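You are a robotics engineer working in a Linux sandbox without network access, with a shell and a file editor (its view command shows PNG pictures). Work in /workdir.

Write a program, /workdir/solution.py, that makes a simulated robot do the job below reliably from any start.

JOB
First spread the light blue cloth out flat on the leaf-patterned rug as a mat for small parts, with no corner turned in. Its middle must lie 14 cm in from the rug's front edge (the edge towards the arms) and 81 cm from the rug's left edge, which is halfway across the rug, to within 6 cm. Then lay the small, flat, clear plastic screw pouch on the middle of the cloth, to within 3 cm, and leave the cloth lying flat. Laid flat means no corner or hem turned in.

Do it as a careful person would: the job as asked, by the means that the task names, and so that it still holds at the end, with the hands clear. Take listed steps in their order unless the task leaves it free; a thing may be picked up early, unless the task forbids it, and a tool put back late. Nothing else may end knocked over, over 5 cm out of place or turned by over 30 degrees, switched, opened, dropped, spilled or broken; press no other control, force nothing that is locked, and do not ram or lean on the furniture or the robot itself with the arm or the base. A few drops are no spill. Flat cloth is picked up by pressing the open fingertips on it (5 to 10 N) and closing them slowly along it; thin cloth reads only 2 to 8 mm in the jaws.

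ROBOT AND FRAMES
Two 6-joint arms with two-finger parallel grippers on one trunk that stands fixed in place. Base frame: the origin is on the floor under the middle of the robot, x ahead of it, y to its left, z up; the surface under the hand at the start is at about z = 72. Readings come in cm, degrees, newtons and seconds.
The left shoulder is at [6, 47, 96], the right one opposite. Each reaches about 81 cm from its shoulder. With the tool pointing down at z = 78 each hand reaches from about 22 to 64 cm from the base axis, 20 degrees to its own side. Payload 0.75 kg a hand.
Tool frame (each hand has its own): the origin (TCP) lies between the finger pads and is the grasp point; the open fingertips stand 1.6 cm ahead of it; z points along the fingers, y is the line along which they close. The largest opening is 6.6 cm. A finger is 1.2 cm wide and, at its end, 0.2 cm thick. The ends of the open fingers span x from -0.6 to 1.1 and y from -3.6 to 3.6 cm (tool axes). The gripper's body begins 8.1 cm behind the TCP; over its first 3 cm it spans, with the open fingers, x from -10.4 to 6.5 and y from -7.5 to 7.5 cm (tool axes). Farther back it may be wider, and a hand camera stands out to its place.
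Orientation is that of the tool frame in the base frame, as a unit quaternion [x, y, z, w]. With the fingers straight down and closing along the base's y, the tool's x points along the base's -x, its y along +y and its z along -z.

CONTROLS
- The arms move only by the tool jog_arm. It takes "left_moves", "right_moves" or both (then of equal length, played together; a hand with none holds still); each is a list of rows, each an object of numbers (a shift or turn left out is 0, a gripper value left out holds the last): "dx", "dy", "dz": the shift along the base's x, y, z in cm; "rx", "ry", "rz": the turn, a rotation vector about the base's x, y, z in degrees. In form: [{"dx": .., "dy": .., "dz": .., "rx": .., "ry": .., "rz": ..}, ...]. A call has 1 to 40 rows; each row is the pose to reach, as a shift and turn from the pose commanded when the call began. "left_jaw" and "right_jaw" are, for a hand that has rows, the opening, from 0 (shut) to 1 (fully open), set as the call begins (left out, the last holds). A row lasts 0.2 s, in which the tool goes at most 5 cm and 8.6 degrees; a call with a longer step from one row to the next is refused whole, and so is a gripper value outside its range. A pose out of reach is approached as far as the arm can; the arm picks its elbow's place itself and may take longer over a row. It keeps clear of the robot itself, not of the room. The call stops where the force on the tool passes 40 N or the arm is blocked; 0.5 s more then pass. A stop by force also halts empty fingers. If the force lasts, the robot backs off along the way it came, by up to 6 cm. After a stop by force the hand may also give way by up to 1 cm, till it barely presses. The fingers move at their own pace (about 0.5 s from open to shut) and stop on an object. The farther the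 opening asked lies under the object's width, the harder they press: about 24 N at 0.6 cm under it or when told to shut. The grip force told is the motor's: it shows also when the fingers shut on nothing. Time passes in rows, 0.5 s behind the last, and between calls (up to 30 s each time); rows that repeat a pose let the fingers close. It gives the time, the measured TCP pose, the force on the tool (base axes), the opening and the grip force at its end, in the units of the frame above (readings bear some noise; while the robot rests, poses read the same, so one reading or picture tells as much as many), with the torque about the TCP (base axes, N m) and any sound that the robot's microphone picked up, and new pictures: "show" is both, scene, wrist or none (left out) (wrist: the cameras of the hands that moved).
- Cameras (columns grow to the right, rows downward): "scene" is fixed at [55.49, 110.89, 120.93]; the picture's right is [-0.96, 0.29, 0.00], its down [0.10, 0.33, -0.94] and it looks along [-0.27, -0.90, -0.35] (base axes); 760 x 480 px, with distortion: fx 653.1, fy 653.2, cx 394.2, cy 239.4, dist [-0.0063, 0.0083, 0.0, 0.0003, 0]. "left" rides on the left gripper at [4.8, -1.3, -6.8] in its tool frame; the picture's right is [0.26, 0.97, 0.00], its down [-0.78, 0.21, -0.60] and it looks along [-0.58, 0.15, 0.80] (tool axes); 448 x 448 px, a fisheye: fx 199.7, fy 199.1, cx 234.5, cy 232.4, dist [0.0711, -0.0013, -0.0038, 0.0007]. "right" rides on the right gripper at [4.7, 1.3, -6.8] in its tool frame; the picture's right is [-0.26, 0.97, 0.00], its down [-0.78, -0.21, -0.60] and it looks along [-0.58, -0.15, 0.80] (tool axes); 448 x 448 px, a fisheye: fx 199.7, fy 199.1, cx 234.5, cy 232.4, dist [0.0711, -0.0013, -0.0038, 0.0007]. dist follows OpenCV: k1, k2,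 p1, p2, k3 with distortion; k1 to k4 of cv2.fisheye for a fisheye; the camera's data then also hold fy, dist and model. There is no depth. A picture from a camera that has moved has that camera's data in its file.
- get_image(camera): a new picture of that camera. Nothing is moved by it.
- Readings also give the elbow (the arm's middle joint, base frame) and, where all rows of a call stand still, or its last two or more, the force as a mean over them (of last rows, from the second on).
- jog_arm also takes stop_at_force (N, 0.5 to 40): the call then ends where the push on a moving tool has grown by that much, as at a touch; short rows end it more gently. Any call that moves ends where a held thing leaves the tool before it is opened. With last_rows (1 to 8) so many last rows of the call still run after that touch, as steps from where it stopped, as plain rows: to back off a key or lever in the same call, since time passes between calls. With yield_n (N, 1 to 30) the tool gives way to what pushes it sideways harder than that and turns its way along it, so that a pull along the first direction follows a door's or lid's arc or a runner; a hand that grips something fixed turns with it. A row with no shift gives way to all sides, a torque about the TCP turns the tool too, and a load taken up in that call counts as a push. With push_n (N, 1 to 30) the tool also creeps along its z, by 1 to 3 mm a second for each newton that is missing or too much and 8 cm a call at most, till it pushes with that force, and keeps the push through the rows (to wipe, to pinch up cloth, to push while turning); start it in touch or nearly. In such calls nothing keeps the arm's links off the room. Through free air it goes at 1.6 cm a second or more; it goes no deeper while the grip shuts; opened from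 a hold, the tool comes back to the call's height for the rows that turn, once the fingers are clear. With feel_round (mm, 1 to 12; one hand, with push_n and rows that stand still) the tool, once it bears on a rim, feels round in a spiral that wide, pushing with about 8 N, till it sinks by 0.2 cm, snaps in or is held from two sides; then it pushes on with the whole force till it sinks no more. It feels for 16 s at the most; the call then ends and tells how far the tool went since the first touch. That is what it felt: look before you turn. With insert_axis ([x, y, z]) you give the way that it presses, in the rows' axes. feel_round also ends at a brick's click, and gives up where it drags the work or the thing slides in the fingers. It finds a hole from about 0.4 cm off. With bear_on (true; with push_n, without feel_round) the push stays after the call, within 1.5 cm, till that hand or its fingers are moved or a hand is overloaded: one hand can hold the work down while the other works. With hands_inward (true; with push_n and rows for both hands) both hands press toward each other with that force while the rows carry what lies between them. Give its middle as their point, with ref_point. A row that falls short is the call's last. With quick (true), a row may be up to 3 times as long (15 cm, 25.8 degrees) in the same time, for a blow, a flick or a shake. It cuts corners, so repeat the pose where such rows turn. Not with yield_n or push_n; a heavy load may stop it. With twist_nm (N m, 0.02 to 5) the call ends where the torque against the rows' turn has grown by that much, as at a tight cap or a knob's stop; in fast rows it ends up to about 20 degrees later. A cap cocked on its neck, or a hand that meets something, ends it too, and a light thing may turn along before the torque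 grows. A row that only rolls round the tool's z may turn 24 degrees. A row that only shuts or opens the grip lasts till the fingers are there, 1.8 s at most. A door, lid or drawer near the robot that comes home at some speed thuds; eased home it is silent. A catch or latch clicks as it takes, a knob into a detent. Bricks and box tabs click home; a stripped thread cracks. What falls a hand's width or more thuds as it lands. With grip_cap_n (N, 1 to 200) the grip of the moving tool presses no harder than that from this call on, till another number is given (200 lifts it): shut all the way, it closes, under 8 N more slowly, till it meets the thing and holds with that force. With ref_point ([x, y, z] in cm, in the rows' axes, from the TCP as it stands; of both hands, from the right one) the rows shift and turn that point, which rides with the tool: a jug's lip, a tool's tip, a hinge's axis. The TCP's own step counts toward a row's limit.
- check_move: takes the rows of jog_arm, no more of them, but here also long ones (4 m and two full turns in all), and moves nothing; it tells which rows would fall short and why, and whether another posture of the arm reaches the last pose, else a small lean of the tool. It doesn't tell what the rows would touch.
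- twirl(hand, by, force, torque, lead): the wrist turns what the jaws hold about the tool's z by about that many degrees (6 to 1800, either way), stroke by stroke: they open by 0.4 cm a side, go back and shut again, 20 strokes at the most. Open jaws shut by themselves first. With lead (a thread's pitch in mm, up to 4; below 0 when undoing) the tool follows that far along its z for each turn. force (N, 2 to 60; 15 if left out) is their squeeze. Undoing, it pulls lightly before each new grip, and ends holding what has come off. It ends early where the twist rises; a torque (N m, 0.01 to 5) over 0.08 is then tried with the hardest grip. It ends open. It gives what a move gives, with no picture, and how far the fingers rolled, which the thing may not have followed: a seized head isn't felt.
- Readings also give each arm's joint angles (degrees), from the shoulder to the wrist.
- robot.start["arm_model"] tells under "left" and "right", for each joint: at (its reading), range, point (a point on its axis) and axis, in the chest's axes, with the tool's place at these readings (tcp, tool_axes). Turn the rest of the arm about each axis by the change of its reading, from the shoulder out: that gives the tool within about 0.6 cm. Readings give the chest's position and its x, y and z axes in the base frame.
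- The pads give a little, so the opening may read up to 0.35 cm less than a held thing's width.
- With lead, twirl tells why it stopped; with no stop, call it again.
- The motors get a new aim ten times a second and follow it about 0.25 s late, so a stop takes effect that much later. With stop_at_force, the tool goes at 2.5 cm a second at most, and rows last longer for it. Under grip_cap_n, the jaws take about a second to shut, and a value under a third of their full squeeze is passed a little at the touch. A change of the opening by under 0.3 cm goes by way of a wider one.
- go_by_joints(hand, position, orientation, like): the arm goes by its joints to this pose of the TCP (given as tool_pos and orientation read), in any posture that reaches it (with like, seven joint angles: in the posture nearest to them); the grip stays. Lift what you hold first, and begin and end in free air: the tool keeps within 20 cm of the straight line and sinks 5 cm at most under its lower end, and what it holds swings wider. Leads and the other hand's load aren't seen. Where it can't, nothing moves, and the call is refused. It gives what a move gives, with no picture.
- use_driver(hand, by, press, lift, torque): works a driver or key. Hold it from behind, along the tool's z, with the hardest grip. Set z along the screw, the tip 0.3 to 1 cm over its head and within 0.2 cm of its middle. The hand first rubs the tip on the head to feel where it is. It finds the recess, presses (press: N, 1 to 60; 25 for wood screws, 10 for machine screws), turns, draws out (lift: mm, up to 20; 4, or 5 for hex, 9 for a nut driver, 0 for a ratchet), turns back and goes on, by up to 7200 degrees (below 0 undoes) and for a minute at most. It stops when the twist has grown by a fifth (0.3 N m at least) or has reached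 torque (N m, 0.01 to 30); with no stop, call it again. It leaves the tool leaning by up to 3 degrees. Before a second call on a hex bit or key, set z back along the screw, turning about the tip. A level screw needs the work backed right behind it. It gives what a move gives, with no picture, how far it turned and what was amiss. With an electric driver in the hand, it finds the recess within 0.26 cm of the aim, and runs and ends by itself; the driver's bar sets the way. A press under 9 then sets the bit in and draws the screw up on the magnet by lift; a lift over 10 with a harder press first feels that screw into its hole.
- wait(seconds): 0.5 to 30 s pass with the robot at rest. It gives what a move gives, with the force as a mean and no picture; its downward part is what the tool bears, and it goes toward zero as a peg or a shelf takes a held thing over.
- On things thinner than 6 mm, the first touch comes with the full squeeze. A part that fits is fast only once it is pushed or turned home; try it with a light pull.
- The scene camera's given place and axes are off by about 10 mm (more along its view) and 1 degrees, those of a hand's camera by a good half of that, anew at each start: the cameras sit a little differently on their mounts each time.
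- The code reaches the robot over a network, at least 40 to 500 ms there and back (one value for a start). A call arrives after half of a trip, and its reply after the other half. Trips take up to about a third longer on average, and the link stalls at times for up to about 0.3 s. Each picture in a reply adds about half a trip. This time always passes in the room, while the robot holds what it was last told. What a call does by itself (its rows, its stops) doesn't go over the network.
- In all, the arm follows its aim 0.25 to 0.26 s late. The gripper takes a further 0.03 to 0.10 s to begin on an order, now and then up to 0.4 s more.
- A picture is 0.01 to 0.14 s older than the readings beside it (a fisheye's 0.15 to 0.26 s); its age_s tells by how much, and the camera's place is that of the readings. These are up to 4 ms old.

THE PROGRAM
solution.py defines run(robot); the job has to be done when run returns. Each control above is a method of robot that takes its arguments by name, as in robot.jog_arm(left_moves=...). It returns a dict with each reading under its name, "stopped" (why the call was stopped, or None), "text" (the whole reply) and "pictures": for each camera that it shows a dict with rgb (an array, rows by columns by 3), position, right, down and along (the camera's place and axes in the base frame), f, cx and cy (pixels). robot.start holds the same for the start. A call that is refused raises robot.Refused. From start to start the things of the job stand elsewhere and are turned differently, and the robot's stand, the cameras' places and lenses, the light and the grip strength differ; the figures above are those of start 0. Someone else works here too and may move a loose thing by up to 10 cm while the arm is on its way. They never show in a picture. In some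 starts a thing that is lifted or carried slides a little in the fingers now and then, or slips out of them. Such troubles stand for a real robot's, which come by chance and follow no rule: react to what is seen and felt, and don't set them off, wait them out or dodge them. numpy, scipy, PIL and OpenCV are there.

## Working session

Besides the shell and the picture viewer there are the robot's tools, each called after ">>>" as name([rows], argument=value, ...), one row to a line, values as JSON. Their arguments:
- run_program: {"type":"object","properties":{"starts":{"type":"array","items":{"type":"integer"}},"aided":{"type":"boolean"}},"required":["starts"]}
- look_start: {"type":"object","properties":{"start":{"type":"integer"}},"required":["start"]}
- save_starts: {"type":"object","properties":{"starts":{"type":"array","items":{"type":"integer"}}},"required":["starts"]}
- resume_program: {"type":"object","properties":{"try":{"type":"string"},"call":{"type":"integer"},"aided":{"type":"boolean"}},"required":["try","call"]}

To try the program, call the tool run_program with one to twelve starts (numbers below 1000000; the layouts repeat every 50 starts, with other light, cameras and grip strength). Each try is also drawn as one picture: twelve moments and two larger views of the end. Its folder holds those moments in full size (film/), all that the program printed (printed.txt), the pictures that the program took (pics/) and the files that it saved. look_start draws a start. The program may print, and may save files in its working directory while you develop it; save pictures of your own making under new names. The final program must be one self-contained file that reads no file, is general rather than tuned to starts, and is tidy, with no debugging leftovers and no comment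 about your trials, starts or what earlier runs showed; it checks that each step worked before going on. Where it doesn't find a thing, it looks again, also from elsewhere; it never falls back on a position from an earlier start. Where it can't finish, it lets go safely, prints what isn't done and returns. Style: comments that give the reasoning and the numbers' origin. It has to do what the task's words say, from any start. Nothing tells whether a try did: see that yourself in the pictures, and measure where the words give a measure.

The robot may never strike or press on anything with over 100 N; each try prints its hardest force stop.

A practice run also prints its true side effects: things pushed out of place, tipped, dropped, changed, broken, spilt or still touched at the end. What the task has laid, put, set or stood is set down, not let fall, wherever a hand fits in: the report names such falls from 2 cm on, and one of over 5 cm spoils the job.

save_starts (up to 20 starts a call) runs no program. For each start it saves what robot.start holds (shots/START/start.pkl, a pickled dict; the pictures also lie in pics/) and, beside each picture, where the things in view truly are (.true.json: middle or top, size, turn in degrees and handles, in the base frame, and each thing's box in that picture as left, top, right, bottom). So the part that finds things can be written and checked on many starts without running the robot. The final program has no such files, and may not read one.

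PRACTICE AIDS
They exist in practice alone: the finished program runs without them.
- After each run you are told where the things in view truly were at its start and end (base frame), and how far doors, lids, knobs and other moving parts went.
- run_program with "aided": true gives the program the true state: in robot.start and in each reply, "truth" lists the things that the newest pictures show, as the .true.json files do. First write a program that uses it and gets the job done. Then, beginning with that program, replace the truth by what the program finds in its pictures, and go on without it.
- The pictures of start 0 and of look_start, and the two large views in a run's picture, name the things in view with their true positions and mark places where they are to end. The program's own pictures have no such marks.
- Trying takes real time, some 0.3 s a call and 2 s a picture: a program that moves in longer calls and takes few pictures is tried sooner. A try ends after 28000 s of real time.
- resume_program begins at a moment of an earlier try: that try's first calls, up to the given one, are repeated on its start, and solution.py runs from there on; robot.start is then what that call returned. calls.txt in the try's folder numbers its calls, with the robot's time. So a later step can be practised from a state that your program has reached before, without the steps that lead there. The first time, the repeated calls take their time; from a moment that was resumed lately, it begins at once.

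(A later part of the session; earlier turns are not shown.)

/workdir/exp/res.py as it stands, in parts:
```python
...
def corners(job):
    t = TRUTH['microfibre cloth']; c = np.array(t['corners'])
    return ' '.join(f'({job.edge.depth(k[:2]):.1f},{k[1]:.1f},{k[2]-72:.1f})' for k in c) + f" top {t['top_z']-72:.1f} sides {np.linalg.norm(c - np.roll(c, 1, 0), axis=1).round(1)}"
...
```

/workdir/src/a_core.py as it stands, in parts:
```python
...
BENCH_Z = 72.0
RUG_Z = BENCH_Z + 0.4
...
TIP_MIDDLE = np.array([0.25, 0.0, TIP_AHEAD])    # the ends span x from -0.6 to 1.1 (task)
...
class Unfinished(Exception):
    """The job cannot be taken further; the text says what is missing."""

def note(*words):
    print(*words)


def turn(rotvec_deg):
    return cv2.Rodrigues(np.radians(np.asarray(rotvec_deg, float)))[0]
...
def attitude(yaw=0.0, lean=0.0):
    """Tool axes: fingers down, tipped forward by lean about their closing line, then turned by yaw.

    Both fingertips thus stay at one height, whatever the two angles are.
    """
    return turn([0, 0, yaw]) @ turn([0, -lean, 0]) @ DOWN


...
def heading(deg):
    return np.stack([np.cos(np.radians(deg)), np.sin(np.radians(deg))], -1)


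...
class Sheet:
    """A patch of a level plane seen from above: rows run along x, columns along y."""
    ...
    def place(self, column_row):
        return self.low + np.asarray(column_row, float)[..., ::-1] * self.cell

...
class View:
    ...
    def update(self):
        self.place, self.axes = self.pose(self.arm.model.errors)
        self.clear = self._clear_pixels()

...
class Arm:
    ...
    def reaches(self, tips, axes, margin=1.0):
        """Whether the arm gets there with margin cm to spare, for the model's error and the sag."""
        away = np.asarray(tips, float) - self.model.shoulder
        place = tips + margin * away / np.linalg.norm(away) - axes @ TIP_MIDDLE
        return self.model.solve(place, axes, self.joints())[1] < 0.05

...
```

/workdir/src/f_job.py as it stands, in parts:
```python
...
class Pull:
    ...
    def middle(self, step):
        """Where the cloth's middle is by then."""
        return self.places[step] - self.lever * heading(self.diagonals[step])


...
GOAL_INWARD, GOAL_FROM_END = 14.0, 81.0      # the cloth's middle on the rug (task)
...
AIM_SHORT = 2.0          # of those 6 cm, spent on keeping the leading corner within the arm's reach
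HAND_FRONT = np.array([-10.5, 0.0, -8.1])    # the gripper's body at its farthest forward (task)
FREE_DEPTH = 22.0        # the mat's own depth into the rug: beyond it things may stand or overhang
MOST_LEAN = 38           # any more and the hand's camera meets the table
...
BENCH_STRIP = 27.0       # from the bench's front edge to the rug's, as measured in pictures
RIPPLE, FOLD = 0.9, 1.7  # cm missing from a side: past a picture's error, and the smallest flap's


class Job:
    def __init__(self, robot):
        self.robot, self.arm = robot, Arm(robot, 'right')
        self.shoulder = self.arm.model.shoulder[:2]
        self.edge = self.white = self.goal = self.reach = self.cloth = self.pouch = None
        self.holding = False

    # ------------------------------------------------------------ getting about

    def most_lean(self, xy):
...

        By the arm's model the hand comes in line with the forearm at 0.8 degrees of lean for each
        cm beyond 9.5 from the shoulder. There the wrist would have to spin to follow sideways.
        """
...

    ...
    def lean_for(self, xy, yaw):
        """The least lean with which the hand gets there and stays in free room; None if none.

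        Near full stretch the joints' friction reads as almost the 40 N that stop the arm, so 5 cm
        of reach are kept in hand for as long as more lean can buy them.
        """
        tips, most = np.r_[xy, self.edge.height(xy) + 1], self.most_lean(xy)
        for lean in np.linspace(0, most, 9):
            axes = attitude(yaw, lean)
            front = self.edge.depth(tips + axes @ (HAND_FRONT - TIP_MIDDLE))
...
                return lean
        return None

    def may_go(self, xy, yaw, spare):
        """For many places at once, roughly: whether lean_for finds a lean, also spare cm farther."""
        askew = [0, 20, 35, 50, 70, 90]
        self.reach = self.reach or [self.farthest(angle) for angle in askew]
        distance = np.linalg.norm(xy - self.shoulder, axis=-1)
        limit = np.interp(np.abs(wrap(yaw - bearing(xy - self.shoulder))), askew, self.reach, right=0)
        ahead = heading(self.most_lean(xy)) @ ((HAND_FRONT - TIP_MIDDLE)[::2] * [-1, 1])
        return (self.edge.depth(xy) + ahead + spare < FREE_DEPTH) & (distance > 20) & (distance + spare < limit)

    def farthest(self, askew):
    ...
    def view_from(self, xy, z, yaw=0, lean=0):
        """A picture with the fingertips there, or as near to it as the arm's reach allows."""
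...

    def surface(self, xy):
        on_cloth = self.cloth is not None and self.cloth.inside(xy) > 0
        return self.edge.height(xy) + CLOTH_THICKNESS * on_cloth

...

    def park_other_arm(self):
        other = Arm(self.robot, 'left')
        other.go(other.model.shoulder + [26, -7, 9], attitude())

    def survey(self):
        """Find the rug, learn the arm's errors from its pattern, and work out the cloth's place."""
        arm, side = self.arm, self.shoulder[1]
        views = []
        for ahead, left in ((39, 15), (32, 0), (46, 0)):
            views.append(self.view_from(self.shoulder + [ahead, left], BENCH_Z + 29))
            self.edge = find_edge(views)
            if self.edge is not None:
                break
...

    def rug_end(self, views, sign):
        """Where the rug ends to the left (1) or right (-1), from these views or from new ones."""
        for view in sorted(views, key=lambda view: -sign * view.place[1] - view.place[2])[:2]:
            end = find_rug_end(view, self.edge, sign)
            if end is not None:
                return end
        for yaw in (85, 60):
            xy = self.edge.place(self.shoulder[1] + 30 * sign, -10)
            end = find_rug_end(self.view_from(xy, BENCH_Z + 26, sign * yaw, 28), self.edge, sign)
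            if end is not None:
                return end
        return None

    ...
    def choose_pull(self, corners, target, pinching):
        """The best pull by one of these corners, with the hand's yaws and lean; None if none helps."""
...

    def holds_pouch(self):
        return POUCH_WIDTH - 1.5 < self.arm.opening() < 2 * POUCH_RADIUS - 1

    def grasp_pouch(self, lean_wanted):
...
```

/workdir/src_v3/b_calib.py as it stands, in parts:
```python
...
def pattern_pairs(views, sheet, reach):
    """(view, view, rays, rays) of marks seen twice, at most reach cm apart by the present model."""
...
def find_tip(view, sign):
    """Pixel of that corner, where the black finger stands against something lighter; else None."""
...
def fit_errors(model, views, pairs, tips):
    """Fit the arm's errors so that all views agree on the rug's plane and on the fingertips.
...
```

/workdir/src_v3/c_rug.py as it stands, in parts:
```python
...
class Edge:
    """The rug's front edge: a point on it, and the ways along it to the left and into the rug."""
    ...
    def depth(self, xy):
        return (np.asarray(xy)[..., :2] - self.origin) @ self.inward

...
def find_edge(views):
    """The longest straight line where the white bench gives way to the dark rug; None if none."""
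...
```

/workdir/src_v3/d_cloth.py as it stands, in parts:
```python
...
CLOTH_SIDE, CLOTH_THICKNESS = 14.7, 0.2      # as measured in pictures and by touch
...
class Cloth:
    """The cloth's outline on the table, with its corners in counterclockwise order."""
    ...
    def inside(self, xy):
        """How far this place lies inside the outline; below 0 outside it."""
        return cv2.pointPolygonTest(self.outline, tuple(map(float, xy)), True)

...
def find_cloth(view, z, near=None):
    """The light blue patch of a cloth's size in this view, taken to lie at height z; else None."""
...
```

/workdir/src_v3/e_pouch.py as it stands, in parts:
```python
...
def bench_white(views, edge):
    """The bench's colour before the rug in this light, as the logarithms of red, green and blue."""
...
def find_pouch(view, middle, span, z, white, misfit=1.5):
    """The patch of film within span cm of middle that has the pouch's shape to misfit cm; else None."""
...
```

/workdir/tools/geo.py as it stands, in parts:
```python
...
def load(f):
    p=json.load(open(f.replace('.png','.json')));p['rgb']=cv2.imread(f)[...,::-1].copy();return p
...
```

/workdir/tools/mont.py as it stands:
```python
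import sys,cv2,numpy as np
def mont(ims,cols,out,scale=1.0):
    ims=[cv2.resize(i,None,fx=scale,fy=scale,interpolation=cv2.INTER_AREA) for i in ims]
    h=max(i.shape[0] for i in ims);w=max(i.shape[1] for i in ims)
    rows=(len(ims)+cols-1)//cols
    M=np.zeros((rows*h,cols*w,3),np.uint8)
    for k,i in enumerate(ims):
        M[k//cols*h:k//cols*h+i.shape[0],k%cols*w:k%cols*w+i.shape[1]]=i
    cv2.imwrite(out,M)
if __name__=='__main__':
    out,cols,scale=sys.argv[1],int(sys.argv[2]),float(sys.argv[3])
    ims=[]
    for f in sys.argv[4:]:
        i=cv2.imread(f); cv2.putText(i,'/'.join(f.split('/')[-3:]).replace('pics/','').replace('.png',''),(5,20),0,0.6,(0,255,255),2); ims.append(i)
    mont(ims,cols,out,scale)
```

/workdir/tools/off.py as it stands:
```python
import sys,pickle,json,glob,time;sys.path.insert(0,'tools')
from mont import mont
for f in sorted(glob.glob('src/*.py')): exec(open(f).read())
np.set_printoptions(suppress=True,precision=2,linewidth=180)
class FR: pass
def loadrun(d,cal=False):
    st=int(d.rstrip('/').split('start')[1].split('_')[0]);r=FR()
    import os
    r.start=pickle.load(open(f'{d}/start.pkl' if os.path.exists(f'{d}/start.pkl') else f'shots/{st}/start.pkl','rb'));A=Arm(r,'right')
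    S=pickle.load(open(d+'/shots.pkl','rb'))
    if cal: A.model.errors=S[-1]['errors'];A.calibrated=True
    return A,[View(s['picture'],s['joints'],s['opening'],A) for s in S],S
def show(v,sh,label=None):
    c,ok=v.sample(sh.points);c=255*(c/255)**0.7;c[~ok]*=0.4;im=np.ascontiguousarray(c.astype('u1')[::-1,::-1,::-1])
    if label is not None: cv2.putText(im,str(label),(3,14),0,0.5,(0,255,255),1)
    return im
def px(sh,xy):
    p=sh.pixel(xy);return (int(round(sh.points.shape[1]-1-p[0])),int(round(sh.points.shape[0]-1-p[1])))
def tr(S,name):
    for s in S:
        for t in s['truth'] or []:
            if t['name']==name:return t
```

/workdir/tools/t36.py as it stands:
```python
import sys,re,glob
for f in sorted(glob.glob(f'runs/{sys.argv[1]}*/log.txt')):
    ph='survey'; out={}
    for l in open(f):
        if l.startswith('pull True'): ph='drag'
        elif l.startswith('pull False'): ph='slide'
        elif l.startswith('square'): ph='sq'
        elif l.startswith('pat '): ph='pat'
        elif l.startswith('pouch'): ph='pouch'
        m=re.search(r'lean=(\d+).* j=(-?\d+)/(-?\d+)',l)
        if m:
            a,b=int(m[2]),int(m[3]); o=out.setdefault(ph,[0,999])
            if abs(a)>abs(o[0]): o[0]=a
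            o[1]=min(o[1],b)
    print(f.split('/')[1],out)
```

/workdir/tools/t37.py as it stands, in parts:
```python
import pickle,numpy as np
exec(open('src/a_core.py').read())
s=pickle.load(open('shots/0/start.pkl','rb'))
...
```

```bash
cd /workdir && python3 tools/sum.py 030; python3 tools/t36.py 030
```

```text
030_start14 t301 F25 cal 2 22 0.12 | cloth [-0.6 -0.3] top 72.9 min 14.5 | bag 0.4 z72.8 | (0.5) Q (0.6) D (0.2) p (0.2) o G4.78 SLIP o G4.71 o (0.3) o | Done
030_start15 t246 F27 cal 2 20 0.11 | cloth [-1.   0.5] top 73.2 min 14.5 | bag 0.1 z72.8 | (0.3) Q (0.2) D (0.6) p (0.2) o G4.75 o (0.3) o | Done
030_start16 t242 F25 cal 2 16 0.13 | cloth [-1.2  1. ] top 73.0 min 14.4 | bag 0.4 z72.8 | (0.5) Q (0.6) D (0.2) p (0.2) S (0.4) o G4.72 x o (0.4) o | Done
030_start17 t221 F26 cal 2 28 0.11 | cloth [-1.6 -0.7] top 73.0 min 14.4 | bag 0.3 z72.8 | (0.4) Q (0.4) D (0.3) p (0.2) o G4.73 o (0.5) o | Done
030_start18 t242 F27 cal 2 23 0.12 | cloth [-0.9 -0. ] top 73.1 min 14.5 | bag 0.6 z72.8 | (0.5) Q (0.5) D (0.3) p (0.3) o G4.75 o (0.4) o | Done
030_start19 t212 F27 cal 2 22 0.13 | cloth [-1.1 -0.2] top 72.8 min 14.5 | bag 0.1 z72.8 | (0.4) Q (0.5) D (0.3) p (0.3) o G4.75 o (0.3) o | Done
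030_start2 t242 F25 cal 2 22 0.17 | cloth [-1.2 -0.8] top 73.0 min 14.6 | bag 0.4 z72.8 | (0.4) Q (0.4) D (0.3) p (0.4) o G4.74 o (0.4) o | Done
030_start20 t283 F24 cal 2 19 0.14 | cloth [-1.  -0.7] top 73.0 min 14.6 | bag 0.1 z72.8 | (0.6) Q (0.7) D (0.3) p (0.2) o G4.73 o (0.2) o | Done
030_start21 t270 F27 cal 2 23 0.14 | cloth [-0.4 -0.3] top 72.9 min 14.5 | bag 0.3 z72.8 | (0.4) Q (0.4) D (0.4) p (0.3) S (0.3) o o G4.75 x o (0.3) o | Done
030_start4 t264 F33 cal 2 22 0.10 | cloth [0.  0.1] top 72.9 min 14.5 | bag 0.4 z72.8 | (0.5) Q (0.4) D (0.3) p (0.3) S (0.3) o o G4.74 x o (0.2) o | Done
030_start6 t229 F29 cal 2 22 0.13 | cloth [-0.9 -0.3] top 73.0 min 14.6 | bag 0.6 z72.8 | (0.5) Q (0.6) D (0.3) p (0.3) o G4.76 o (0.2) o | Done
030_start8 t230 F25 cal 2 13 0.15 | cloth [-1.9  0.1] top 73.2 min 14.2 | bag 0.5 z72.8 | (0.4) Q (0.4) D (0.3) p (0.3) o G4.72 o (0.3) o | Done
030_start14 {'survey': [-23, 22], 'sq': [13, 43], 'drag': [-44, 19], 'pat': [-9, 24], 'pouch': [-31, 27]}
030_start15 {'survey': [-28, 19], 'sq': [17, 50], 'drag': [-40, 24], 'pat': [-7, 26], 'pouch': [-26, 26]}
030_start16 {'survey': [-24, 21], 'sq': [16, 45], 'drag': [-39, 17], 'pat': [3, 18], 'slide': [25, 17], 'pouch': [29, 14]}
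030_start17 {'survey': [-32, 18], 'sq': [18, 48], 'drag': [-39, 22], 'pat': [-3, 27], 'pouch': [-14, 14]}
030_start18 {'survey': [-24, 20], 'sq': [13, 48], 'drag': [-44, 23], 'pat': [-12, 24], 'pouch': [-29, 28]}
030_start19 {'survey': [-25, 20], 'sq': [17, 48], 'drag': [-40, 23], 'pat': [-6, 25], 'pouch': [-10, 21]}
030_start2 {'survey': [-23, 20], 'sq': [12, 43], 'drag': [-46, 20], 'pat': [-11, 30], 'pouch': [-24, 12]}
030_start20 {'survey': [-24, 21], 'sq': [15, 40], 'drag': [-41, 18], 'pat': [-5, 25], 'pouch': [20, 33]}
030_start21 {'survey': [-18, 25], 'sq': [13, 48], 'drag': [-43, 19], 'pat': [-5, 21], 'slide': [19, 21], 'pouch': [19, 14]}
030_start4 {'survey': [-16, 27], 'sq': [14, 46], 'drag': [-42, 18], 'pat': [-5, 16], 'slide': [22, 16], 'pouch': [-32, 11]}
030_start6 {'survey': [-22, 22], 'sq': [16, 45], 'drag': [-42, 21], 'pat': [-8, 21], 'pouch': [-26, 11]}
030_start8 {'survey': [-24, 21], 'sq': [16, 38], 'drag': [-42, 16], 'pat': [-4, 23], 'pouch': [22, 18]}
```

```bash
cd /workdir && cat > tools/t39.py <<'E'
import json,glob,numpy as np,re,sys
rows=[]
for st in range(40):
    c=b=None
    for f in glob.glob(f'shots/{st}/**/*.true.json',recursive=True):
        d=json.load(open(f)); d=d if isinstance(d,list) else d.get('things',d)
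        for t in d:
            if t['name']=='microfibre cloth': c=np.array(t['centre'][:2])
            if t['name']=='screw bag': b=np.array(t['centre'][:2])
    if c is not None and b is not None: rows.append((st,*(b-c).round(1),*c))
    else: print('missing',st)
for r in sorted(rows,key=lambda r:-r[2]): print(*r,end=' | ')
E
python3 tools/t39.py
```

```text
12 3.2 -15.7 37.1 -28.2 | 22 -0.3 -15.7 37.2 -28.2 | 34 -3.0 -17.0 37.2 -23.2 | 7 6.9 -17.6 37.2 -23.2 | 6 -4.6 -18.3 37.2 -18.2 | 35 0.4 -18.9 37.2 -18.2 | 16 -6.5 -20.1 42.2 -28.2 | 36 2.0 -20.2 37.2 -23.2 | 19 8.9 -20.3 37.2 -18.2 | 21 -0.9 -20.4 42.1 -28.2 | 8 -1.3 -20.5 37.1 -28.2 | 14 1.1 -20.8 37.2 -23.2 | 25 2.9 -21.0 37.2 -23.2 | 26 -6.5 -21.6 32.2 -28.2 | 24 -5.6 -22.5 32.2 -28.2 | 5 -11.3 -23.0 37.1 -28.2 | 28 9.4 -24.7 37.2 -18.2 | 30 -7.9 -24.7 37.1 -28.2 | 27 -3.4 -24.8 37.2 -23.2 | 29 1.6 -26.1 37.2 -23.2 | 23 -6.7 -26.6 32.2 -28.2 | 31 2.8 -26.6 37.2 -23.2 | 0 8.6 -27.5 42.2 -23.2 | 33 -5.7 -28.7 37.2 -23.2 | 38 -10.1 -30.2 37.2 -18.2 | 32 -1.7 -31.0 42.2 -18.2 | 2 -1.1 -31.7 37.2 -23.2 | 9 5.4 -32.0 37.2 -28.2 | 4 4.6 -33.5 42.2 -23.2 | 20 -0.3 -35.9 37.2 -28.2 | 11 -4.0 -36.3 37.2 -23.2 | 39 5.8 -36.6 42.2 -23.2 | 1 -12.7 -36.8 42.2 -18.2 | 10 -3.6 -38.8 37.2 -18.2 | 3 5.8 -39.0 32.1 -28.2 | 37 -10.3 -39.8 37.2 -23.2 | 13 8.8 -40.2 42.2 -18.2 | 18 7.7 -41.3 37.2 -18.2 | 15 -0.8 -43.3 37.2 -18.2 | 17 -5.2 -44.0 37.2 -23.2 | 
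```

```bash
cd /workdir && cat > tools/t40.py <<'E'
exec(open('tools/off.py').read())
note=lambda *a:None
def mk(m,deg):
    c=[m+10.39*heading(deg+90*k) for k in range(4)]
    o=np.concatenate([np.linspace(c[k],c[(k+1)%4],50,endpoint=False) for k in range(4)]); return Cloth(o,True)
for st,sx,sy,back in ((16,0,-5,5.4),(1,0,5,5.4),(24,-10,-5,3.5),(17,-5,0,5.4)):
    r=FR(); r.start=pickle.load(open(f'shots/{st}/start.pkl','rb')); J=Job(r); J.edge=Edge(np.array([[54.6+sx,0],[54.6+sx,10.]])); m=np.array([42.2+sx,-23.2+sy]); J.goal=m+[26.5,-12.1]
    d=138.;p=m+9*heading(d)
    for k in range(int(back*10)): p=p+[-0.1,0]; d+=np.degrees(0.1*np.sin(np.radians(180-d))/12)
    for rel in ((0,-14),(4,-15),(9.5,-14),(9.5,-16),(9.5,-18),(9.5,-21),(9.5,-30)):
        J.cloth=mk(p-9*heading(d),d); J.pouch=FR(); J.pouch.middle=m+rel
        ch=J.choose_pull([J.cloth.corners[np.argmax(J.cloth.corners@(J.goal-m))]],J.goal-[2,0],True)
        pull=ch[0]
        room=min(-mk(pull.middle(k),pull.diagonals[k]).inside(J.pouch.middle) for k in range(len(pull.places)))
        J.cloth=mk(pull.middle(-1),pull.diagonals[-1]); c2=J.choose_pull(J.cloth.corners,J.goal-[2,0],False)
        print(st,rel,'room',round(room,1),'end',pull.middle(-1)-J.goal,'then',c2 and c2[0].middle(-1)-J.goal)
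E
python3 tools/t40.py
```

```text
16 (0, -14) room 5.4 end [-3.96  6.7 ] then [-1.75  0.16]
16 (4, -15) room 6.5 end [-3.96  6.7 ] then [-1.75  0.16]
16 (9.5, -14) room 5.5 end [-3.96  6.7 ] then [-1.75  0.16]
16 (9.5, -16) room 6.5 end [-3.96  6.7 ] then [-1.75  0.16]
16 (9.5, -18) room 7.7 end [-3.96  6.7 ] then [-1.75  0.16]
16 (9.5, -21) room 10.1 end [-3.96  6.7 ] then [-1.75  0.16]
16 (9.5, -30) room 18.2 end [-3.96  6.7 ] then [-1.75  0.16]
1 (0, -14) room 5.4 end [-9.18 12.63] then [-1.84 -0.17]
1 (4, -15) room 6.5 end [-9.18 12.63] then [-1.84 -0.17]
1 (9.5, -14) room 5.5 end [-9.18 12.63] then [-0.91  0.41]
1 (9.5, -16) room 7.5 end [-9.18 12.63] then [-0.91  0.41]
1 (9.5, -18) room 9.5 end [-9.18 12.63] then [-1.84 -0.17]
1 (9.5, -21) room 12.5 end [-9.18 12.63] then [-1.84 -0.17]
1 (9.5, -30) room 21.1 end [-9.18 12.63] then [-1.84 -0.17]
24 (0, -14) room 4.5 end [-1.97  0.25] then None
24 (4, -15) room 5.5 end [-1.97  0.25] then None
24 (9.5, -14) room 4.6 end [-1.97  0.25] then None
24 (9.5, -16) room 5.4 end [-1.97  0.25] then None
24 (9.5, -18) room 5.9 end [-1.97  0.25] then None
24 (9.5, -21) room 7.4 end [-1.97  0.25] then None
24 (9.5, -30) room 15.0 end [-1.97  0.25] then None
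17 (0, -14) room 5.4 end [-1.92  0.26] then None
17 (4, -15) room 6.5 end [-1.92  0.26] then None
17 (9.5, -14) room 4.9 end [-1.92  0.26] then None
17 (9.5, -16) room 5.4 end [-1.92  0.26] then None
17 (9.5, -18) room 5.9 end [-1.92  0.26] then None
17 (9.5, -21) room 7.6 end [-1.92  0.26] then None
17 (9.5, -30) room 15.2 end [-1.92  0.26] then None
```

```bash
cd /workdir && python3 - <<'E'
p='src/f_job.py'; s=open(p).read()
def rep(a,b):
    global s
    assert s.count(a)==1,(s.count(a),a)
    s=s.replace(a,b)
i=s.index('    def survey(self):'); j=s.index('    def rug_end(')
s=s[:i]+'''    def find_rug(self):
        """Look down from high up, at several places if need be, for the rug's front edge."""
        views = []
        for ahead, left in ((39, 15), (32, 0), (46, 0)):
            views.append(self.view_from(self.shoulder + [ahead, left], BENCH_Z + 29))
            self.edge = find_edge(views)
            if self.edge is not None:
                return views
        raise Unfinished('the rug was not found')

    def calibrate(self, views):
        """Add views of the rug's pattern, and learn the arm's errors from how they disagree."""
        arm, side = self.arm, self.shoulder[1]
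        front = self.edge.place(side, 0)[0]
        sheet = Sheet((front + 4, side - 23), (front + 28, side + 57), RUG_Z, 0.15)
        for shift in (0, -4):
            for x, y, z, yaw, lean in SURVEY:
                views.append(self.view_from((front + x, side + y + shift), BENCH_Z + z, yaw, lean))
            tips = [(views[-1], sign, find_tip(views[-1], sign)) for sign in (-1, 1)]
            tips = [tip for tip in tips if tip[2] is not None]
            # Errors of 6 degrees put a mark up to 10 cm out; the first fit leaves well under 1.5.
            for reach in (10, 1.5):
                pairs = pattern_pairs(views, sheet, reach)
                if len(pairs) < 5:
                    break
                miss = fit_errors(arm.model, views, pairs, tips)
                arm.calibrated = True
            else:
                note('cal', len(tips), len(pairs), miss, arm.model.errors)
                if miss < 0.5:       # marks are placed to a fraction of a pixel
                    return
        raise Unfinished("the arm could not be calibrated on the rug's pattern")

    def survey(self):
        """Work out where the cloth is to lie, and where it and the pouch are, if they show."""
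        views = self.find_rug()
        self.calibrate(views)
        for view in views:
            view.update()
        self.edge = find_edge(views) or self.edge
        self.white = bench_white(views, self.edge)
        # The place is halfway across, so either end gives it; if they disagree, the task names the left.
        ends = [self.rug_end(views, sign) for sign in (1, -1)]
        note('ends', ends)
        middles = [end - sign * GOAL_FROM_END for end, sign in zip(ends, (1, -1)) if end is not None]
        if not middles:
            raise Unfinished("the rug's side edges were not found")
        along = np.mean(middles) if np.ptp(middles) < 5 else middles[0]
        self.goal = self.edge.place(along, GOAL_INWARD)
        note('goal', self.goal)
        for view in reversed(views):
            self.pouch = self.pouch or find_pouch(view, view.place[:2], 35, BENCH_Z, self.white)
            cloth = find_cloth(view, BENCH_Z + CLOTH_THICKNESS)
            if self.cloth is None or cloth is not None and cloth.whole and not self.cloth.whole:
                self.cloth = cloth

'''+s[j:]
rep('''HAND_FRONT = np.array([-10.5, 0.0, -8.1])    # the gripper's body at its farthest forward (task)
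''','')
rep('''

class Job:
''','''

# Views for the calibration: cm beyond the rug's edge, left of the shoulder and over the bench, yaw
# and lean. A joint's error shows only if that joint moves, hence the spread. The two turned by 80
# degrees also show the rug's ends, and the last one the fingertips against the white bench.
SURVEY = ((-8, 30, 28, 80, 0), (-4, 32, 12, 0, 15), (8, 12, 9, 0, 32), (-2, 7, 12, -60, 0),
          (-6, -25, 26, -80, 0), (-6, -13, 14, 45, 0), (-14, -5, 22, 0, 0), (-12, 10, 7, 0, 0))


def body_ahead(lean):
    """How far the gripper's body stands out beyond the fingertips: 10.7 cm, from 9.7 cm up (task)."""
    return heading(lean) @ [10.7, -9.7]


class Job:
''')
s=s.replace("and the smallest flap's\n\n\n# Views","and the smallest flap's\n\n# Views")
rep('''            axes = attitude(yaw, lean)
            front = self.edge.depth(tips + axes @ (HAND_FRONT - TIP_MIDDLE))
            if front < FREE_DEPTH and self.arm.reaches(tips, axes, 5 if lean < most else 0.5):
''','''            front = self.edge.depth(xy + body_ahead(lean) * heading(yaw))
            if front < FREE_DEPTH and self.arm.reaches(tips, attitude(yaw, lean), 5 if lean < most else 0.5):
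''')
rep('''        ahead = heading(self.most_lean(xy)) @ ((HAND_FRONT - TIP_MIDDLE)[::2] * [-1, 1])
        return (self.edge.depth(xy) + ahead + spare < FREE_DEPTH) & (distance > 20) & (distance + spare < limit)
''','''        front = self.edge.depth(xy) + body_ahead(self.most_lean(xy))
        return (front + spare < FREE_DEPTH) & (distance > 20) & (distance + spare < limit)
''')
rep('''    def park_other_arm(self):
''','''    def park_other_arm(self):
        """Draw the left hand in to its own side; all of the work lies within the right one's reach."""
''')
rep('''    def surface(self, xy):
''','''    def surface(self, xy):
        """Height of what the fingertips will meet at xy."""
''')
rep('''    def holds_pouch(self):
''','''    def holds_pouch(self):
        """Whether the jaws stand at the pouch's width or length, give or take what its film yields."""
''')
open(p,'w').write(s)

p='src/a_core.py'; s=open(p).read()
s='''"""Spread the light blue cloth on the rug, and lay the screw pouch on its middle.

The right arm does the work, guided by its own camera:

1. It looks at the rug from several poses. The pattern, seen again and again, gives the errors of
   the arm's readings; the rug's edges give the place for the cloth.
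2. It turns the cloth till a corner points at the rug, pinches that corner and draws the cloth up
   the rug's edge. Raised by a finger's breadth only, the cloth trails behind, spread as it lay.
3. It strokes the corner down, slides the cloth the rest of the way, and smooths it if need be.
4. It takes the pouch by its two sides and sets it down on the cloth's middle.

Each step is checked in a picture or in the readings, and done again if it has not worked.
Units are cm, degrees and newtons; places are in the base frame.
"""
'''+s
open(p,'w').write(s)
E
cat > build.sh <<'E'
#!/bin/bash
# final build: sources without the development notes
cat src/*.py | python3 -c "
import sys,re
s=sys.stdin.read()
s=s.replace('def note(*words):\n    print(*words)\n\n\n','')
s=re.sub(r'(?m)^ *note\(.*\n','',s)
open('final.py','w').write(s)"
python3 -m pyflakes final.py 2>&1; awk 'length>120{print FILENAME": "FNR": "length}' final.py; wc -l final.py
E
chmod +x build.sh; ./build.sh; sed -n '/^GOAL_INWARD/,$p' final.py
```

```text
python3.13: No module named pyflakes
final.py: 1175: 122
1246 final.py
GOAL_INWARD, GOAL_FROM_END = 14.0, 81.0      # the cloth's middle on the rug (task)
CLOTH_WITHIN, POUCH_WITHIN = 5.0, 2.4        # the task's 6 and 3 cm, less what the pictures may be off
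AIM_SHORT = 2.0          # of those 6 cm, spent on keeping the leading corner within the arm's reach
FREE_DEPTH = 22.0        # the mat's own depth into the rug: beyond it things may stand or overhang
MOST_LEAN = 38           # any more and the hand's camera meets the table
PINCH_INSET = 2.4        # from a corner to the pinch, along the diagonal
PINCH_GAP = 2.2          # leaves each fingertip well inside the hem there
SLIDE_INSET = 1.4        # shut fingertips need less room, and flatten more near the corner's tip
LIFT = 1.8               # clears the rug's edge despite the sag; a cloth raised high folds at its sides
BENCH_STRIP = 27.0       # from the bench's front edge to the rug's, as measured in pictures
RIPPLE, FOLD = 0.9, 1.7  # cm missing from a side: past a picture's error, and the smallest flap's

# Views for the calibration: cm beyond the rug's edge, left of the shoulder and over the bench, yaw
# and lean. A joint's error shows only if that joint moves, hence the spread. The two turned by 80
# degrees also show the rug's ends, and the last one the fingertips against the white bench.
SURVEY = ((-8, 30, 28, 80, 0), (-4, 32, 12, 0, 15), (8, 12, 9, 0, 32), (-2, 7, 12, -60, 0),
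          (-6, -25, 26, -80, 0), (-6, -13, 14, 45, 0), (-14, -5, 22, 0, 0), (-12, 10, 7, 0, 0))


def body_ahead(lean):
    """How far the gripper's body stands out beyond the fingertips: 10.7 cm, from 9.7 cm up (task)."""
    return heading(lean) @ [10.7, -9.7]


class Job:
    def __init__(self, robot):
        self.robot, self.arm = robot, Arm(robot, 'right')
        self.shoulder = self.arm.model.shoulder[:2]
        self.edge = self.white = self.goal = self.reach = self.cloth = self.pouch = None
        self.holding = False

    # ------------------------------------------------------------ getting about

    def most_lean(self, xy):
        """The most lean that leaves the wrist bent by 12 degrees, with the fingertips at xy.

        By the arm's model the hand comes in line with the forearm at 0.8 degrees of lean for each
        cm beyond 9.5 from the shoulder. There the wrist would have to spin to follow sideways.
        """
        return np.clip(0.8 * (np.linalg.norm(xy - self.shoulder, axis=-1) - 19), 0, MOST_LEAN)

    def hand(self, xy, yaw, lean):
        """The tool's axes with this lean, or with as much of it as the wrist allows at xy."""
        return attitude(yaw, min(lean, self.most_lean(xy)))

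    def lean_for(self, xy, yaw):
        """The least lean with which the hand gets there and stays in free room; None if none.

        Near full stretch the joints' friction reads as almost the 40 N that stop the arm, so 5 cm
        of reach are kept in hand for as long as more lean can buy them.
        """
        tips, most = np.r_[xy, self.edge.height(xy) + 1], self.most_lean(xy)
        for lean in np.linspace(0, most, 9):
            front = self.edge.depth(xy + body_ahead(lean) * heading(yaw))
            if front < FREE_DEPTH and self.arm.reaches(tips, attitude(yaw, lean), 5 if lean < most else 0.5):
                return lean
        return None

    def may_go(self, xy, yaw, spare):
        """For many places at once, roughly: whether lean_for finds a lean, also spare cm farther."""
        askew = [0, 20, 35, 50, 70, 90]
        self.reach = self.reach or [self.farthest(angle) for angle in askew]
        distance = np.linalg.norm(xy - self.shoulder, axis=-1)
        limit = np.interp(np.abs(wrap(yaw - bearing(xy - self.shoulder))), askew, self.reach, right=0)
        front = self.edge.depth(xy) + body_ahead(self.most_lean(xy))
        return (front + spare < FREE_DEPTH) & (distance > 20) & (distance + spare < limit)

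    def farthest(self, askew):
        """How far from the shoulder the fingertips get on the rug, the hand turned askew to the arm."""
        near, far = 35.0, 85.0
        for _ in range(8):
            out = (near + far) / 2
            xy = self.shoulder + [out, 0]
            reached = self.arm.reaches(np.r_[xy, RUG_Z + 1], self.hand(xy, askew, MOST_LEAN), 0.8)
            near, far = (out, far) if reached else (near, out)
        return near

    def view_from(self, xy, z, yaw=0, lean=0):
        """A picture with the fingertips there, or as near to it as the arm's reach allows."""
        xy, axes = np.array(xy, float), attitude(yaw, lean)
        for _ in range(15):
            if self.arm.reaches(np.r_[xy, z], axes, margin=2):
                break
            xy -= 2 * heading(bearing(xy - self.shoulder))
        self.arm.go(np.r_[xy, z], axes, rest=2, jaw=FULL_OPENING)
        return self.arm.look()

    def view_over(self, xy, height):
        """A picture of what lies round xy, out to about two thirds of the fingertips' height.

        The camera sees freely from 21 degrees behind the tool's axis to the fingertips, 25 ahead
        of it, and xy is brought to the middle of that. Over the rug the hand leans, which keeps it
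        within reach and short of what stands there.
        """
        lean = np.clip(1.5 * self.edge.depth(xy), 0, 22)
        stand = xy + (4.5 - 0.023 * height * lean) * self.edge.inward + 1.5 * self.edge.left
        return self.view_from(stand, RUG_Z + height, 0, lean)

    def surface(self, xy):
        """Height of what the fingertips will meet at xy."""
        on_cloth = self.cloth is not None and self.cloth.inside(xy) > 0
        return self.edge.height(xy) + CLOTH_THICKNESS * on_cloth

    def hover(self, xy, yaw, lean, jaw):
        """Bring the fingertips 3.5 cm over xy; far into the rug from behind, under any overhang."""
        behind = xy - np.clip(self.edge.depth(xy) - 12, 0, None) * self.edge.inward
        path = [(np.r_[place, self.surface(xy) + height], self.hand(place, yaw, lean))
                for place, height in ((behind, 8), (xy, 3.5))]
        return self.arm.follow(path, step=2, rest=2, jaw=jaw)

    def touch(self, xy, force):
        """Set the hovering fingertips down at xy. Returns whether they met the surface there."""
        arm, surface = self.arm, self.surface(xy)
        # The sideways lag changes as the arm begins to sink, so it is worked off on the way down.
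        for height in (2.0, 0.7):
            arm.nudge(min(surface + height - arm.lowest(), 0) * UP)
            arm.centre(xy, 0.25 if height > 1 else 0.5)
        return arm.press(force, surface)

    def let_go(self, opening):
        """Set what is held down where the hand is, and open slowly with a light push."""
        arm = self.arm
        arm.press(4, self.surface(arm.tips()[0][:2]))
        for part in np.linspace(arm.opening(), min(opening, FULL_OPENING), 4)[1:]:
            arm.set_jaw(part)
        self.holding = False

    def back_off(self):
        """Off the table, then back and up, clear of whatever stands or overhangs ahead."""
        arm = self.arm
        if arm.lowest() < RUG_Z + 1.5:
            arm.rise(RUG_Z + 2 - arm.lowest())
        tips, axes = arm.tips()
        xy = tips[:2] - np.clip(self.edge.depth(tips) - 8, 0, 8) * self.edge.inward
        yaw = bearing(axes[:2, 1]) - 90
        lean = math.degrees(math.asin(axes[:2, 2] @ heading(yaw)))
        arm.go(np.r_[xy, max(tips[2], RUG_Z + 8)], self.hand(xy, yaw, lean), step=1.5, rest=0)

    def withdraw(self):
        """End with the hand empty and well clear of the table."""
        if self.holding:
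            self.let_go(self.arm.opening() + 1.5)
        if self.edge is not None:
            self.back_off()
        self.arm.go(np.r_[self.shoulder + [28, 0], BENCH_Z + 24], attitude())

    # ------------------------------------------------------------ survey

    def park_other_arm(self):
        """Draw the left hand in to its own side; all of the work lies within the right one's reach."""
        other = Arm(self.robot, 'left')
        other.go(other.model.shoulder + [26, -7, 9], attitude())

    def find_rug(self):
        """Look down from high up, at several places if need be, for the rug's front edge."""
        views = []
        for ahead, left in ((39, 15), (32, 0), (46, 0)):
            views.append(self.view_from(self.shoulder + [ahead, left], BENCH_Z + 29))
            self.edge = find_edge(views)
            if self.edge is not None:
                return views
        raise Unfinished('the rug was not found')

    def calibrate(self, views):
        """Add views of the rug's pattern, and learn the arm's errors from how they disagree."""
        arm, side = self.arm, self.shoulder[1]
        front = self.edge.place(side, 0)[0]
        sheet = Sheet((front + 4, side - 23), (front + 28, side + 57), RUG_Z, 0.15)
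        for shift in (0, -4):
            for x, y, z, yaw, lean in SURVEY:
                views.append(self.view_from((front + x, side + y + shift), BENCH_Z + z, yaw, lean))
            tips = [(views[-1], sign, find_tip(views[-1], sign)) for sign in (-1, 1)]
            tips = [tip for tip in tips if tip[2] is not None]
            # Errors of 6 degrees put a mark up to 10 cm out; the first fit leaves well under 1.5.
            for reach in (10, 1.5):
                pairs = pattern_pairs(views, sheet, reach)
                if len(pairs) < 5:
                    break
                miss = fit_errors(arm.model, views, pairs, tips)
                arm.calibrated = True
            else:
                if miss < 0.5:       # marks are placed to a fraction of a pixel
                    return
        raise Unfinished("the arm could not be calibrated on the rug's pattern")

    def survey(self):
        """Work out where the cloth is to lie, and where it and the pouch are, if they show."""
        views = self.find_rug()
        self.calibrate(views)
        for view in views:
            view.update()
        self.edge = find_edge(views) or self.edge
        self.white = bench_white(views, self.edge)
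        # The place is halfway across, so either end gives it; if they disagree, the task names the left.
        ends = [self.rug_end(views, sign) for sign in (1, -1)]
        middles = [end - sign * GOAL_FROM_END for end, sign in zip(ends, (1, -1)) if end is not None]
        if not middles:
            raise Unfinished("the rug's side edges were not found")
        along = np.mean(middles) if np.ptp(middles) < 5 else middles[0]
        self.goal = self.edge.place(along, GOAL_INWARD)
        for view in reversed(views):
            self.pouch = self.pouch or find_pouch(view, view.place[:2], 35, BENCH_Z, self.white)
            cloth = find_cloth(view, BENCH_Z + CLOTH_THICKNESS)
            if self.cloth is None or cloth is not None and cloth.whole and not self.cloth.whole:
                self.cloth = cloth

    def rug_end(self, views, sign):
        """Where the rug ends to the left (1) or right (-1), from these views or from new ones."""
        for view in sorted(views, key=lambda view: -sign * view.place[1] - view.place[2])[:2]:
            end = find_rug_end(view, self.edge, sign)
            if end is not None:
                return end
        for yaw in (85, 60):
            xy = self.edge.place(self.shoulder[1] + 30 * sign, -10)
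            end = find_rug_end(self.view_from(xy, BENCH_Z + 26, sign * yaw, 28), self.edge, sign)
            if end is not None:
                return end
        return None

    # ------------------------------------------------------------ the cloth

    def see_cloth(self, guess):
        """The whole cloth, seen from above; it is looked for round the guess, then farther off."""
        for shift in ((0, 0), (0, 0), (3, 0), (-3, 0), (0, 14), (0, -14), (-16, 10), (-16, -14)):
            xy = guess + shift
            view = self.view_over(xy, 20)
            self.pouch = find_pouch(view, xy, 30, self.edge.height(xy), self.white) or self.pouch
            cloth = find_cloth(view, self.edge.height(xy) + CLOTH_THICKNESS)
            if cloth is not None and cloth.whole:
                self.cloth = cloth
                return cloth
            if cloth is not None:
                guess = cloth.middle
        raise Unfinished('the cloth was not found')

    def choose_pull(self, corners, target, pinching):
        """The best pull by one of these corners, with the hand's yaws and lean; None if none helps."""
        cloth, outward, choices = self.cloth, bearing(target - self.shoulder), []
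        pouch = self.pouch if self.pouch is not None and cloth.inside(self.pouch.middle) < 0 else None
        for corner in corners:
            # Pinching fingers close across the diagonal and turn with it; up to 10 degrees of that
            # are given up for reach. Sliding ones just face away from the shoulder.
            diagonal = bearing(corner - cloth.middle)
            off = wrap(diagonal - outward, 180)
            twist = outward + off - np.clip(off, -10, 10) - diagonal

            def yaw(diagonals, twist=twist):
                return diagonals + twist if pinching else np.full_like(diagonals, outward)

            # After a pinch, the corner's tip beyond it has to be within reach too.
            inset, spare = (PINCH_INSET, 1.6) if pinching else (SLIDE_INSET, 0)
            pull = plan_pull(cloth, corner, inset, target, pouch,
                             lambda places, diagonals: self.may_go(places, yaw(diagonals), spare),
                             self.edge if pinching else None)
            choices.append((pull, yaw(pull.diagonals)))
        for pull, yaws in sorted(choices, key=lambda choice: choice[0].cost):
            gain = np.linalg.norm(cloth.middle - target) - np.linalg.norm(pull.middle(-1) - target)
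            if gain > 1 and pull.cost < 100:
                leans = [self.lean_for(xy, yaw) for xy, yaw in zip(pull.places[::-3], yaws[::-3])]
                if None not in leans:
                    return pull, yaws, max(leans)
        return None

    def pinch(self, pull, yaw, lean):
        """Pinch up the pull's corner. Returns False, with the jaws still open, if it has moved."""
        arm, cloth, xy = self.arm, self.cloth, pull.places[0]
        self.hover(xy, yaw, lean, PINCH_GAP)
        close = find_cloth(arm.look(), self.surface(xy), near=xy)
        near = [] if close is None else close.outline[np.linalg.norm(close.outline - pull.corner, axis=1) < 4]
        if not len(near):
            return False
        shift = near[np.argmax(near @ heading(pull.diagonals[0]))] - pull.corner
        if np.linalg.norm(shift) > 1.2 or not self.touch(xy + shift, 5):
            return False
        if not cloth.still_there(arm.look(), xy, self.surface(xy)):
            return False
        for part in (0.6, 0.3, 0, 0):
            arm.set_jaw(part * PINCH_GAP)
        self.holding = True
        return True

    def holds_cloth(self):
        """Whether there is blue right at the raised fingertips; the cloth is too thin to feel."""
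        view = self.arm.look()
        spots = view.tool_pixels([TIP_MIDDLE + [x, y, 0.3] for x in (1.0, 1.4) for y in (-0.4, 0, 0.4)])
        blue = blueness(view.rgb[tuple(spots.round().astype(int).T[::-1])].astype(float))
        return np.mean(blue > CLOTH_BLUE) > 0.6

    def drag_cloth(self, target):
        """Draw the cloth on to the rug by one raised corner, so that the rest stays spread.

        Returns where its middle should be now, and where the corner was let go (None if untouched).
        """
        arm, cloth = self.arm, self.cloth
        choice = self.choose_pull([max(cloth.corners, key=(target - cloth.middle).dot)], target, pinching=True)
        if choice is None:
            raise Unfinished('the cloth cannot be drawn towards its place')
        pull, yaws, lean = choice
        if not self.pinch(pull, yaws[0], lean):
            self.back_off()
            return self.cloth.middle, None
        # The corner sinks less than half as fast as it advances, which lays the cloth down taut.
        last, path = len(pull.places) - 1, []
        for k, (xy, yaw) in enumerate(zip(pull.places, yaws)):
            axes, lift = self.hand(xy, yaw, lean), min(LIFT, 1.2 + 0.4 * k, 0.9 + 0.4 * (last - k))
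            path.append((np.r_[xy, RUG_Z + CLOTH_THICKNESS + dip(axes) + lift], axes))
        arm.rise(0.8)
        done = 0
        for mark in [*range(6, last - 3, 7), last]:
            stopped = arm.follow(path[mark:done:-2][::-1], step=0.8)
            if not self.holds_cloth():
                self.holding = False
                break
            done = mark
            if stopped:
                break
        if self.holding:
            # Opening a cm wider than the pinch began spreads its fold again.
            self.let_go(PINCH_GAP + 1)
        self.back_off()
        return pull.middle(done), pull.places[done] if done else None

    def slide(self, places, yaw, lean, force):
        """Press the shut fingertips on the cloth and draw them through these places.

        They grip it better than the rug does, so it follows, and lies taut behind them.
        """
        self.hover(places[0], yaw, lean, 0)
        if self.touch(places[0], force):
            self.arm.sweep([(xy - places[0], self.hand(xy, yaw, lean)) for xy in places[:0:-2][::-1]])
        self.back_off()

    def square_up(self, target):
        """Slide the cloth's rear corner straight back, as far as the bench allows.

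        That turns the opposite corner towards the rug, and leaves it room to turn the rest of the
        way. Returns whether there was need and room for it.
        """
        cloth, edge = self.cloth, self.edge
        corner = min(cloth.corners, key=(target - cloth.middle).dot)
        diagonal = bearing(corner - cloth.middle)
        start = corner - SLIDE_INSET * heading(diagonal)
        length = min(edge.depth(start) + BENCH_STRIP - SLIDE_INSET - 0.5, 7)
        if length < 3 or not 15 < abs(wrap(diagonal - bearing(-edge.inward))) < 55:
            return False
        # Leaning back gains 3 cm before the arm, keeping clear of its own stand, ends the stroke.
        self.slide(start - np.outer(np.linspace(0, length, 7), edge.inward), 0, -15, 4)
        return True

    def slide_cloth(self, corners, target):
        """Slide the cloth towards the target. Returns where its middle should be, None if no way."""
        choice = self.choose_pull(corners, target, pinching=False)
        if choice is None:
            return None
        # On a long way the joints' friction takes up to 5 N off the push.
        pull, yaws, lean = choice
        self.slide(pull.places, yaws[0], lean, 8)
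        return pull.middle(-1)

    def pat_corner(self, near):
        """Stroke down the low tent that a pinch leaves in its corner."""
        cloth = self.cloth
        corner = cloth.corners[np.argmin(np.linalg.norm(cloth.corners - near, axis=1))]
        places = corner - np.outer([SLIDE_INSET, SLIDE_INSET - 0.7], heading(bearing(corner - cloth.middle)))
        yaw = bearing(corner - self.shoulder)
        lean = self.lean_for(places[0], yaw)
        if lean is not None:
            self.slide(places, yaw, lean, 3)

    def smooth_cloth(self):
        """Slide the cloth away from its worst corner; returns where its middle should be.

        That draws ripples out, and a flap that lies under it stays put on the rug and unrolls;
        8 cm are twice the depth of the flap that the rug's edge can make.
        """
        cloth = self.cloth
        for worst in np.argsort(-cloth.bare):
            corner = cloth.corners[worst - 2]
            middle = self.slide_cloth([corner], cloth.middle + 8 * heading(bearing(corner - cloth.middle)))
            if middle is not None:
                return middle
        raise Unfinished('the cloth cannot be smoothed')

    def spread_cloth(self):
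        """Look at the cloth and mend what is amiss, till it lies flat in its place."""
        target = self.goal - AIM_SHORT * self.edge.inward
        guess, pinched, smoothed = self.goal if self.cloth is None else self.cloth.middle, None, 0
        for looks in range(20):
            cloth = self.see_cloth(guess)
            guess, miss = cloth.middle, np.linalg.norm(cloth.middle - self.goal)
            if self.edge.depth(cloth.middle) < CLOTH_SIDE / 4:      # its hems have yet to climb the rug
                if looks > 1 or not self.square_up(target):
                    guess, pinched = self.drag_cloth(target)
                continue
            if pinched is not None:
                self.pat_corner(pinched)
                pinched = None
                continue
            # The place comes before the folds, so that smoothing cannot walk the cloth into other things.
            guess = self.slide_cloth(cloth.corners, target) if miss > 2 * AIM_SHORT else None
            if guess is not None:
                continue
            if miss > CLOTH_WITHIN:
                raise Unfinished('the cloth cannot be brought to its place')
            if cloth.shortfall < (RIPPLE if smoothed < 2 else FOLD):
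                return
            if smoothed == 5:
                raise Unfinished('a corner or hem of the cloth stays turned in')
            guess, smoothed = self.smooth_cloth(), smoothed + 1
        raise Unfinished('the cloth does not come to lie flat in its place')

    # ------------------------------------------------------------ the pouch

    def see_pouch(self, guess):
        """The pouch, seen from above; it is looked for at the guess, then all over bench and rug."""
        places = [] if guess is None else [(guess, 14), (guess - 6 * self.edge.inward, 20)]
        places += [(self.edge.place(self.shoulder[1] + left, inward), 22) for left, inward in
                   ((0, -16), (-18, -16), (18, -16), (-18, -4), (0, 6), (18, 6), (36, -14))]
        for xy, height in places:
            pouch = find_pouch(self.view_over(xy, height), xy, 30, self.surface(xy), self.white)
            if pouch is not None:
                self.pouch = pouch
                return pouch
        raise Unfinished('the pouch was not found')

    def pouch_at_fingers(self, z):
        """The pouch if it is near the fingers, which hide some of it, at height z; else None."""
        pouch = find_pouch(self.arm.look(), self.arm.tips()[0][:2], 10, z, self.white, misfit=2.5)
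        return pouch

    def holds_pouch(self):
        """Whether the jaws stand at the pouch's width or length, give or take what its film yields."""
        return POUCH_WIDTH - 1.5 < self.arm.opening() < 2 * POUCH_RADIUS - 1

    def grasp_pouch(self, lean_wanted):
        """Take the pouch across its width. Returns the hand's yaw and lean, None if it has not."""
        arm, pouch = self.arm, self.pouch
        outward, surface = bearing(pouch.middle - self.shoulder), self.surface(pouch.middle)
        # If its width lies along the arm, the hand may not reach that way round and takes its length.
        for yaw in (outward + wrap(pouch.yaw - outward, 180), outward + wrap(pouch.yaw - outward, 90)):
            lean = self.lean_for(pouch.middle, yaw)
            if lean is not None:
                break
        else:
            raise Unfinished('the pouch is out of reach')
        # The nearer the lean is now to the one needed over the cloth, the less the pouch is tilted.
        lean = min(max(lean, lean_wanted), self.most_lean(pouch.middle))
        self.hover(pouch.middle, yaw, lean, FULL_OPENING)
        close = self.pouch_at_fingers(surface)
        if close is None or np.linalg.norm(close.middle - pouch.middle) > 1.5 or abs(wrap(close.yaw - pouch.yaw, 90)) > 8:
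            return None
        if not self.touch(close.middle, 3):
            return None
        close = self.pouch_at_fingers(surface)
        if close is None or np.linalg.norm(close.middle - arm.tips()[0][:2]) > 1.5:
            return None
        arm.set_jaw(0, rows=6, grip_cap_n=12)       # ample for its few grams, and gentle on the film
        arm.rise(1.3)
        self.holding = self.holds_pouch()
        return (yaw, lean) if self.holding else None

    def carry_pouch(self, target, held, wanted):
        """Carry the pouch low over the table, turning from one yaw and lean to the other, and lay it.

        Returns where it should lie now, also if it has slipped out on the way.
        """
        arm, start = self.arm, self.arm.tips()[0][:2]
        count = max(2, math.ceil(np.linalg.norm(target - start) / 9))
        for part in np.arange(1, count + 1) / count:
            xy = start + part * (target - start)
            yaw, lean = np.add(held, min(1, 1.5 * part) * np.subtract(wanted, held))
            lean = min(lean, self.most_lean(xy))
            tilt = POUCH_LENGTH / 2 * math.sin(math.radians(abs(lean - held[1])))
            stopped = arm.go(np.r_[xy, RUG_Z + 1.7 + tilt + arm.sag(xy)], attitude(yaw, lean), step=1.2)
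            self.holding = self.holds_pouch()
            if stopped or not self.holding:
                break
        else:
            # It may have slid in the fingers: it is the pouch that has to come to the target.
            close = self.pouch_at_fingers(arm.lowest())
            arm.centre(target if close is None else target - (close.middle - arm.tips()[0][:2]), 0.6)
        if self.holding:
            self.let_go(arm.opening() + 1.2)
        return arm.tips()[0][:2]

    def lay_pouch(self):
        """Lay the pouch on the cloth's middle. Returns whether that took a grasp."""
        guess = None if self.pouch is None else self.pouch.middle
        for tries in range(8):
            pouch, target = self.see_pouch(guess), self.cloth.middle
            if np.linalg.norm(pouch.middle - target) < POUCH_WITHIN:
                return tries > 0
            yaw = bearing(target - self.shoulder)
            lean = self.lean_for(target, yaw)
            if lean is None:
                raise Unfinished("the cloth's middle is out of reach")
            held = self.grasp_pouch(lean)
            guess = pouch.middle if held is None else self.carry_pouch(target, held, (yaw, lean))
            self.back_off()
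        raise Unfinished('the pouch does not lie on the middle of the cloth')


def run(robot):
    job = Job(robot)
    left = 'the cloth is not spread in its place and the pouch not laid on it'
    try:
        job.park_other_arm()
        job.survey()
        # Laying the pouch may disturb the cloth, so both are checked again till neither needs a touch.
        for _ in range(3):
            job.spread_cloth()
            left = 'the pouch may not lie on the middle of a flat cloth'
            if not job.lay_pouch():
                break
        else:
            raise Unfinished('cloth and pouch do not stay in their places')
        print('Done: the cloth lies flat on the rug, with the pouch on its middle.')
    except (Unfinished, robot.Refused) as why:
        print(f'Not done: {left} ({why}).')
    finally:
        job.withdraw()
```

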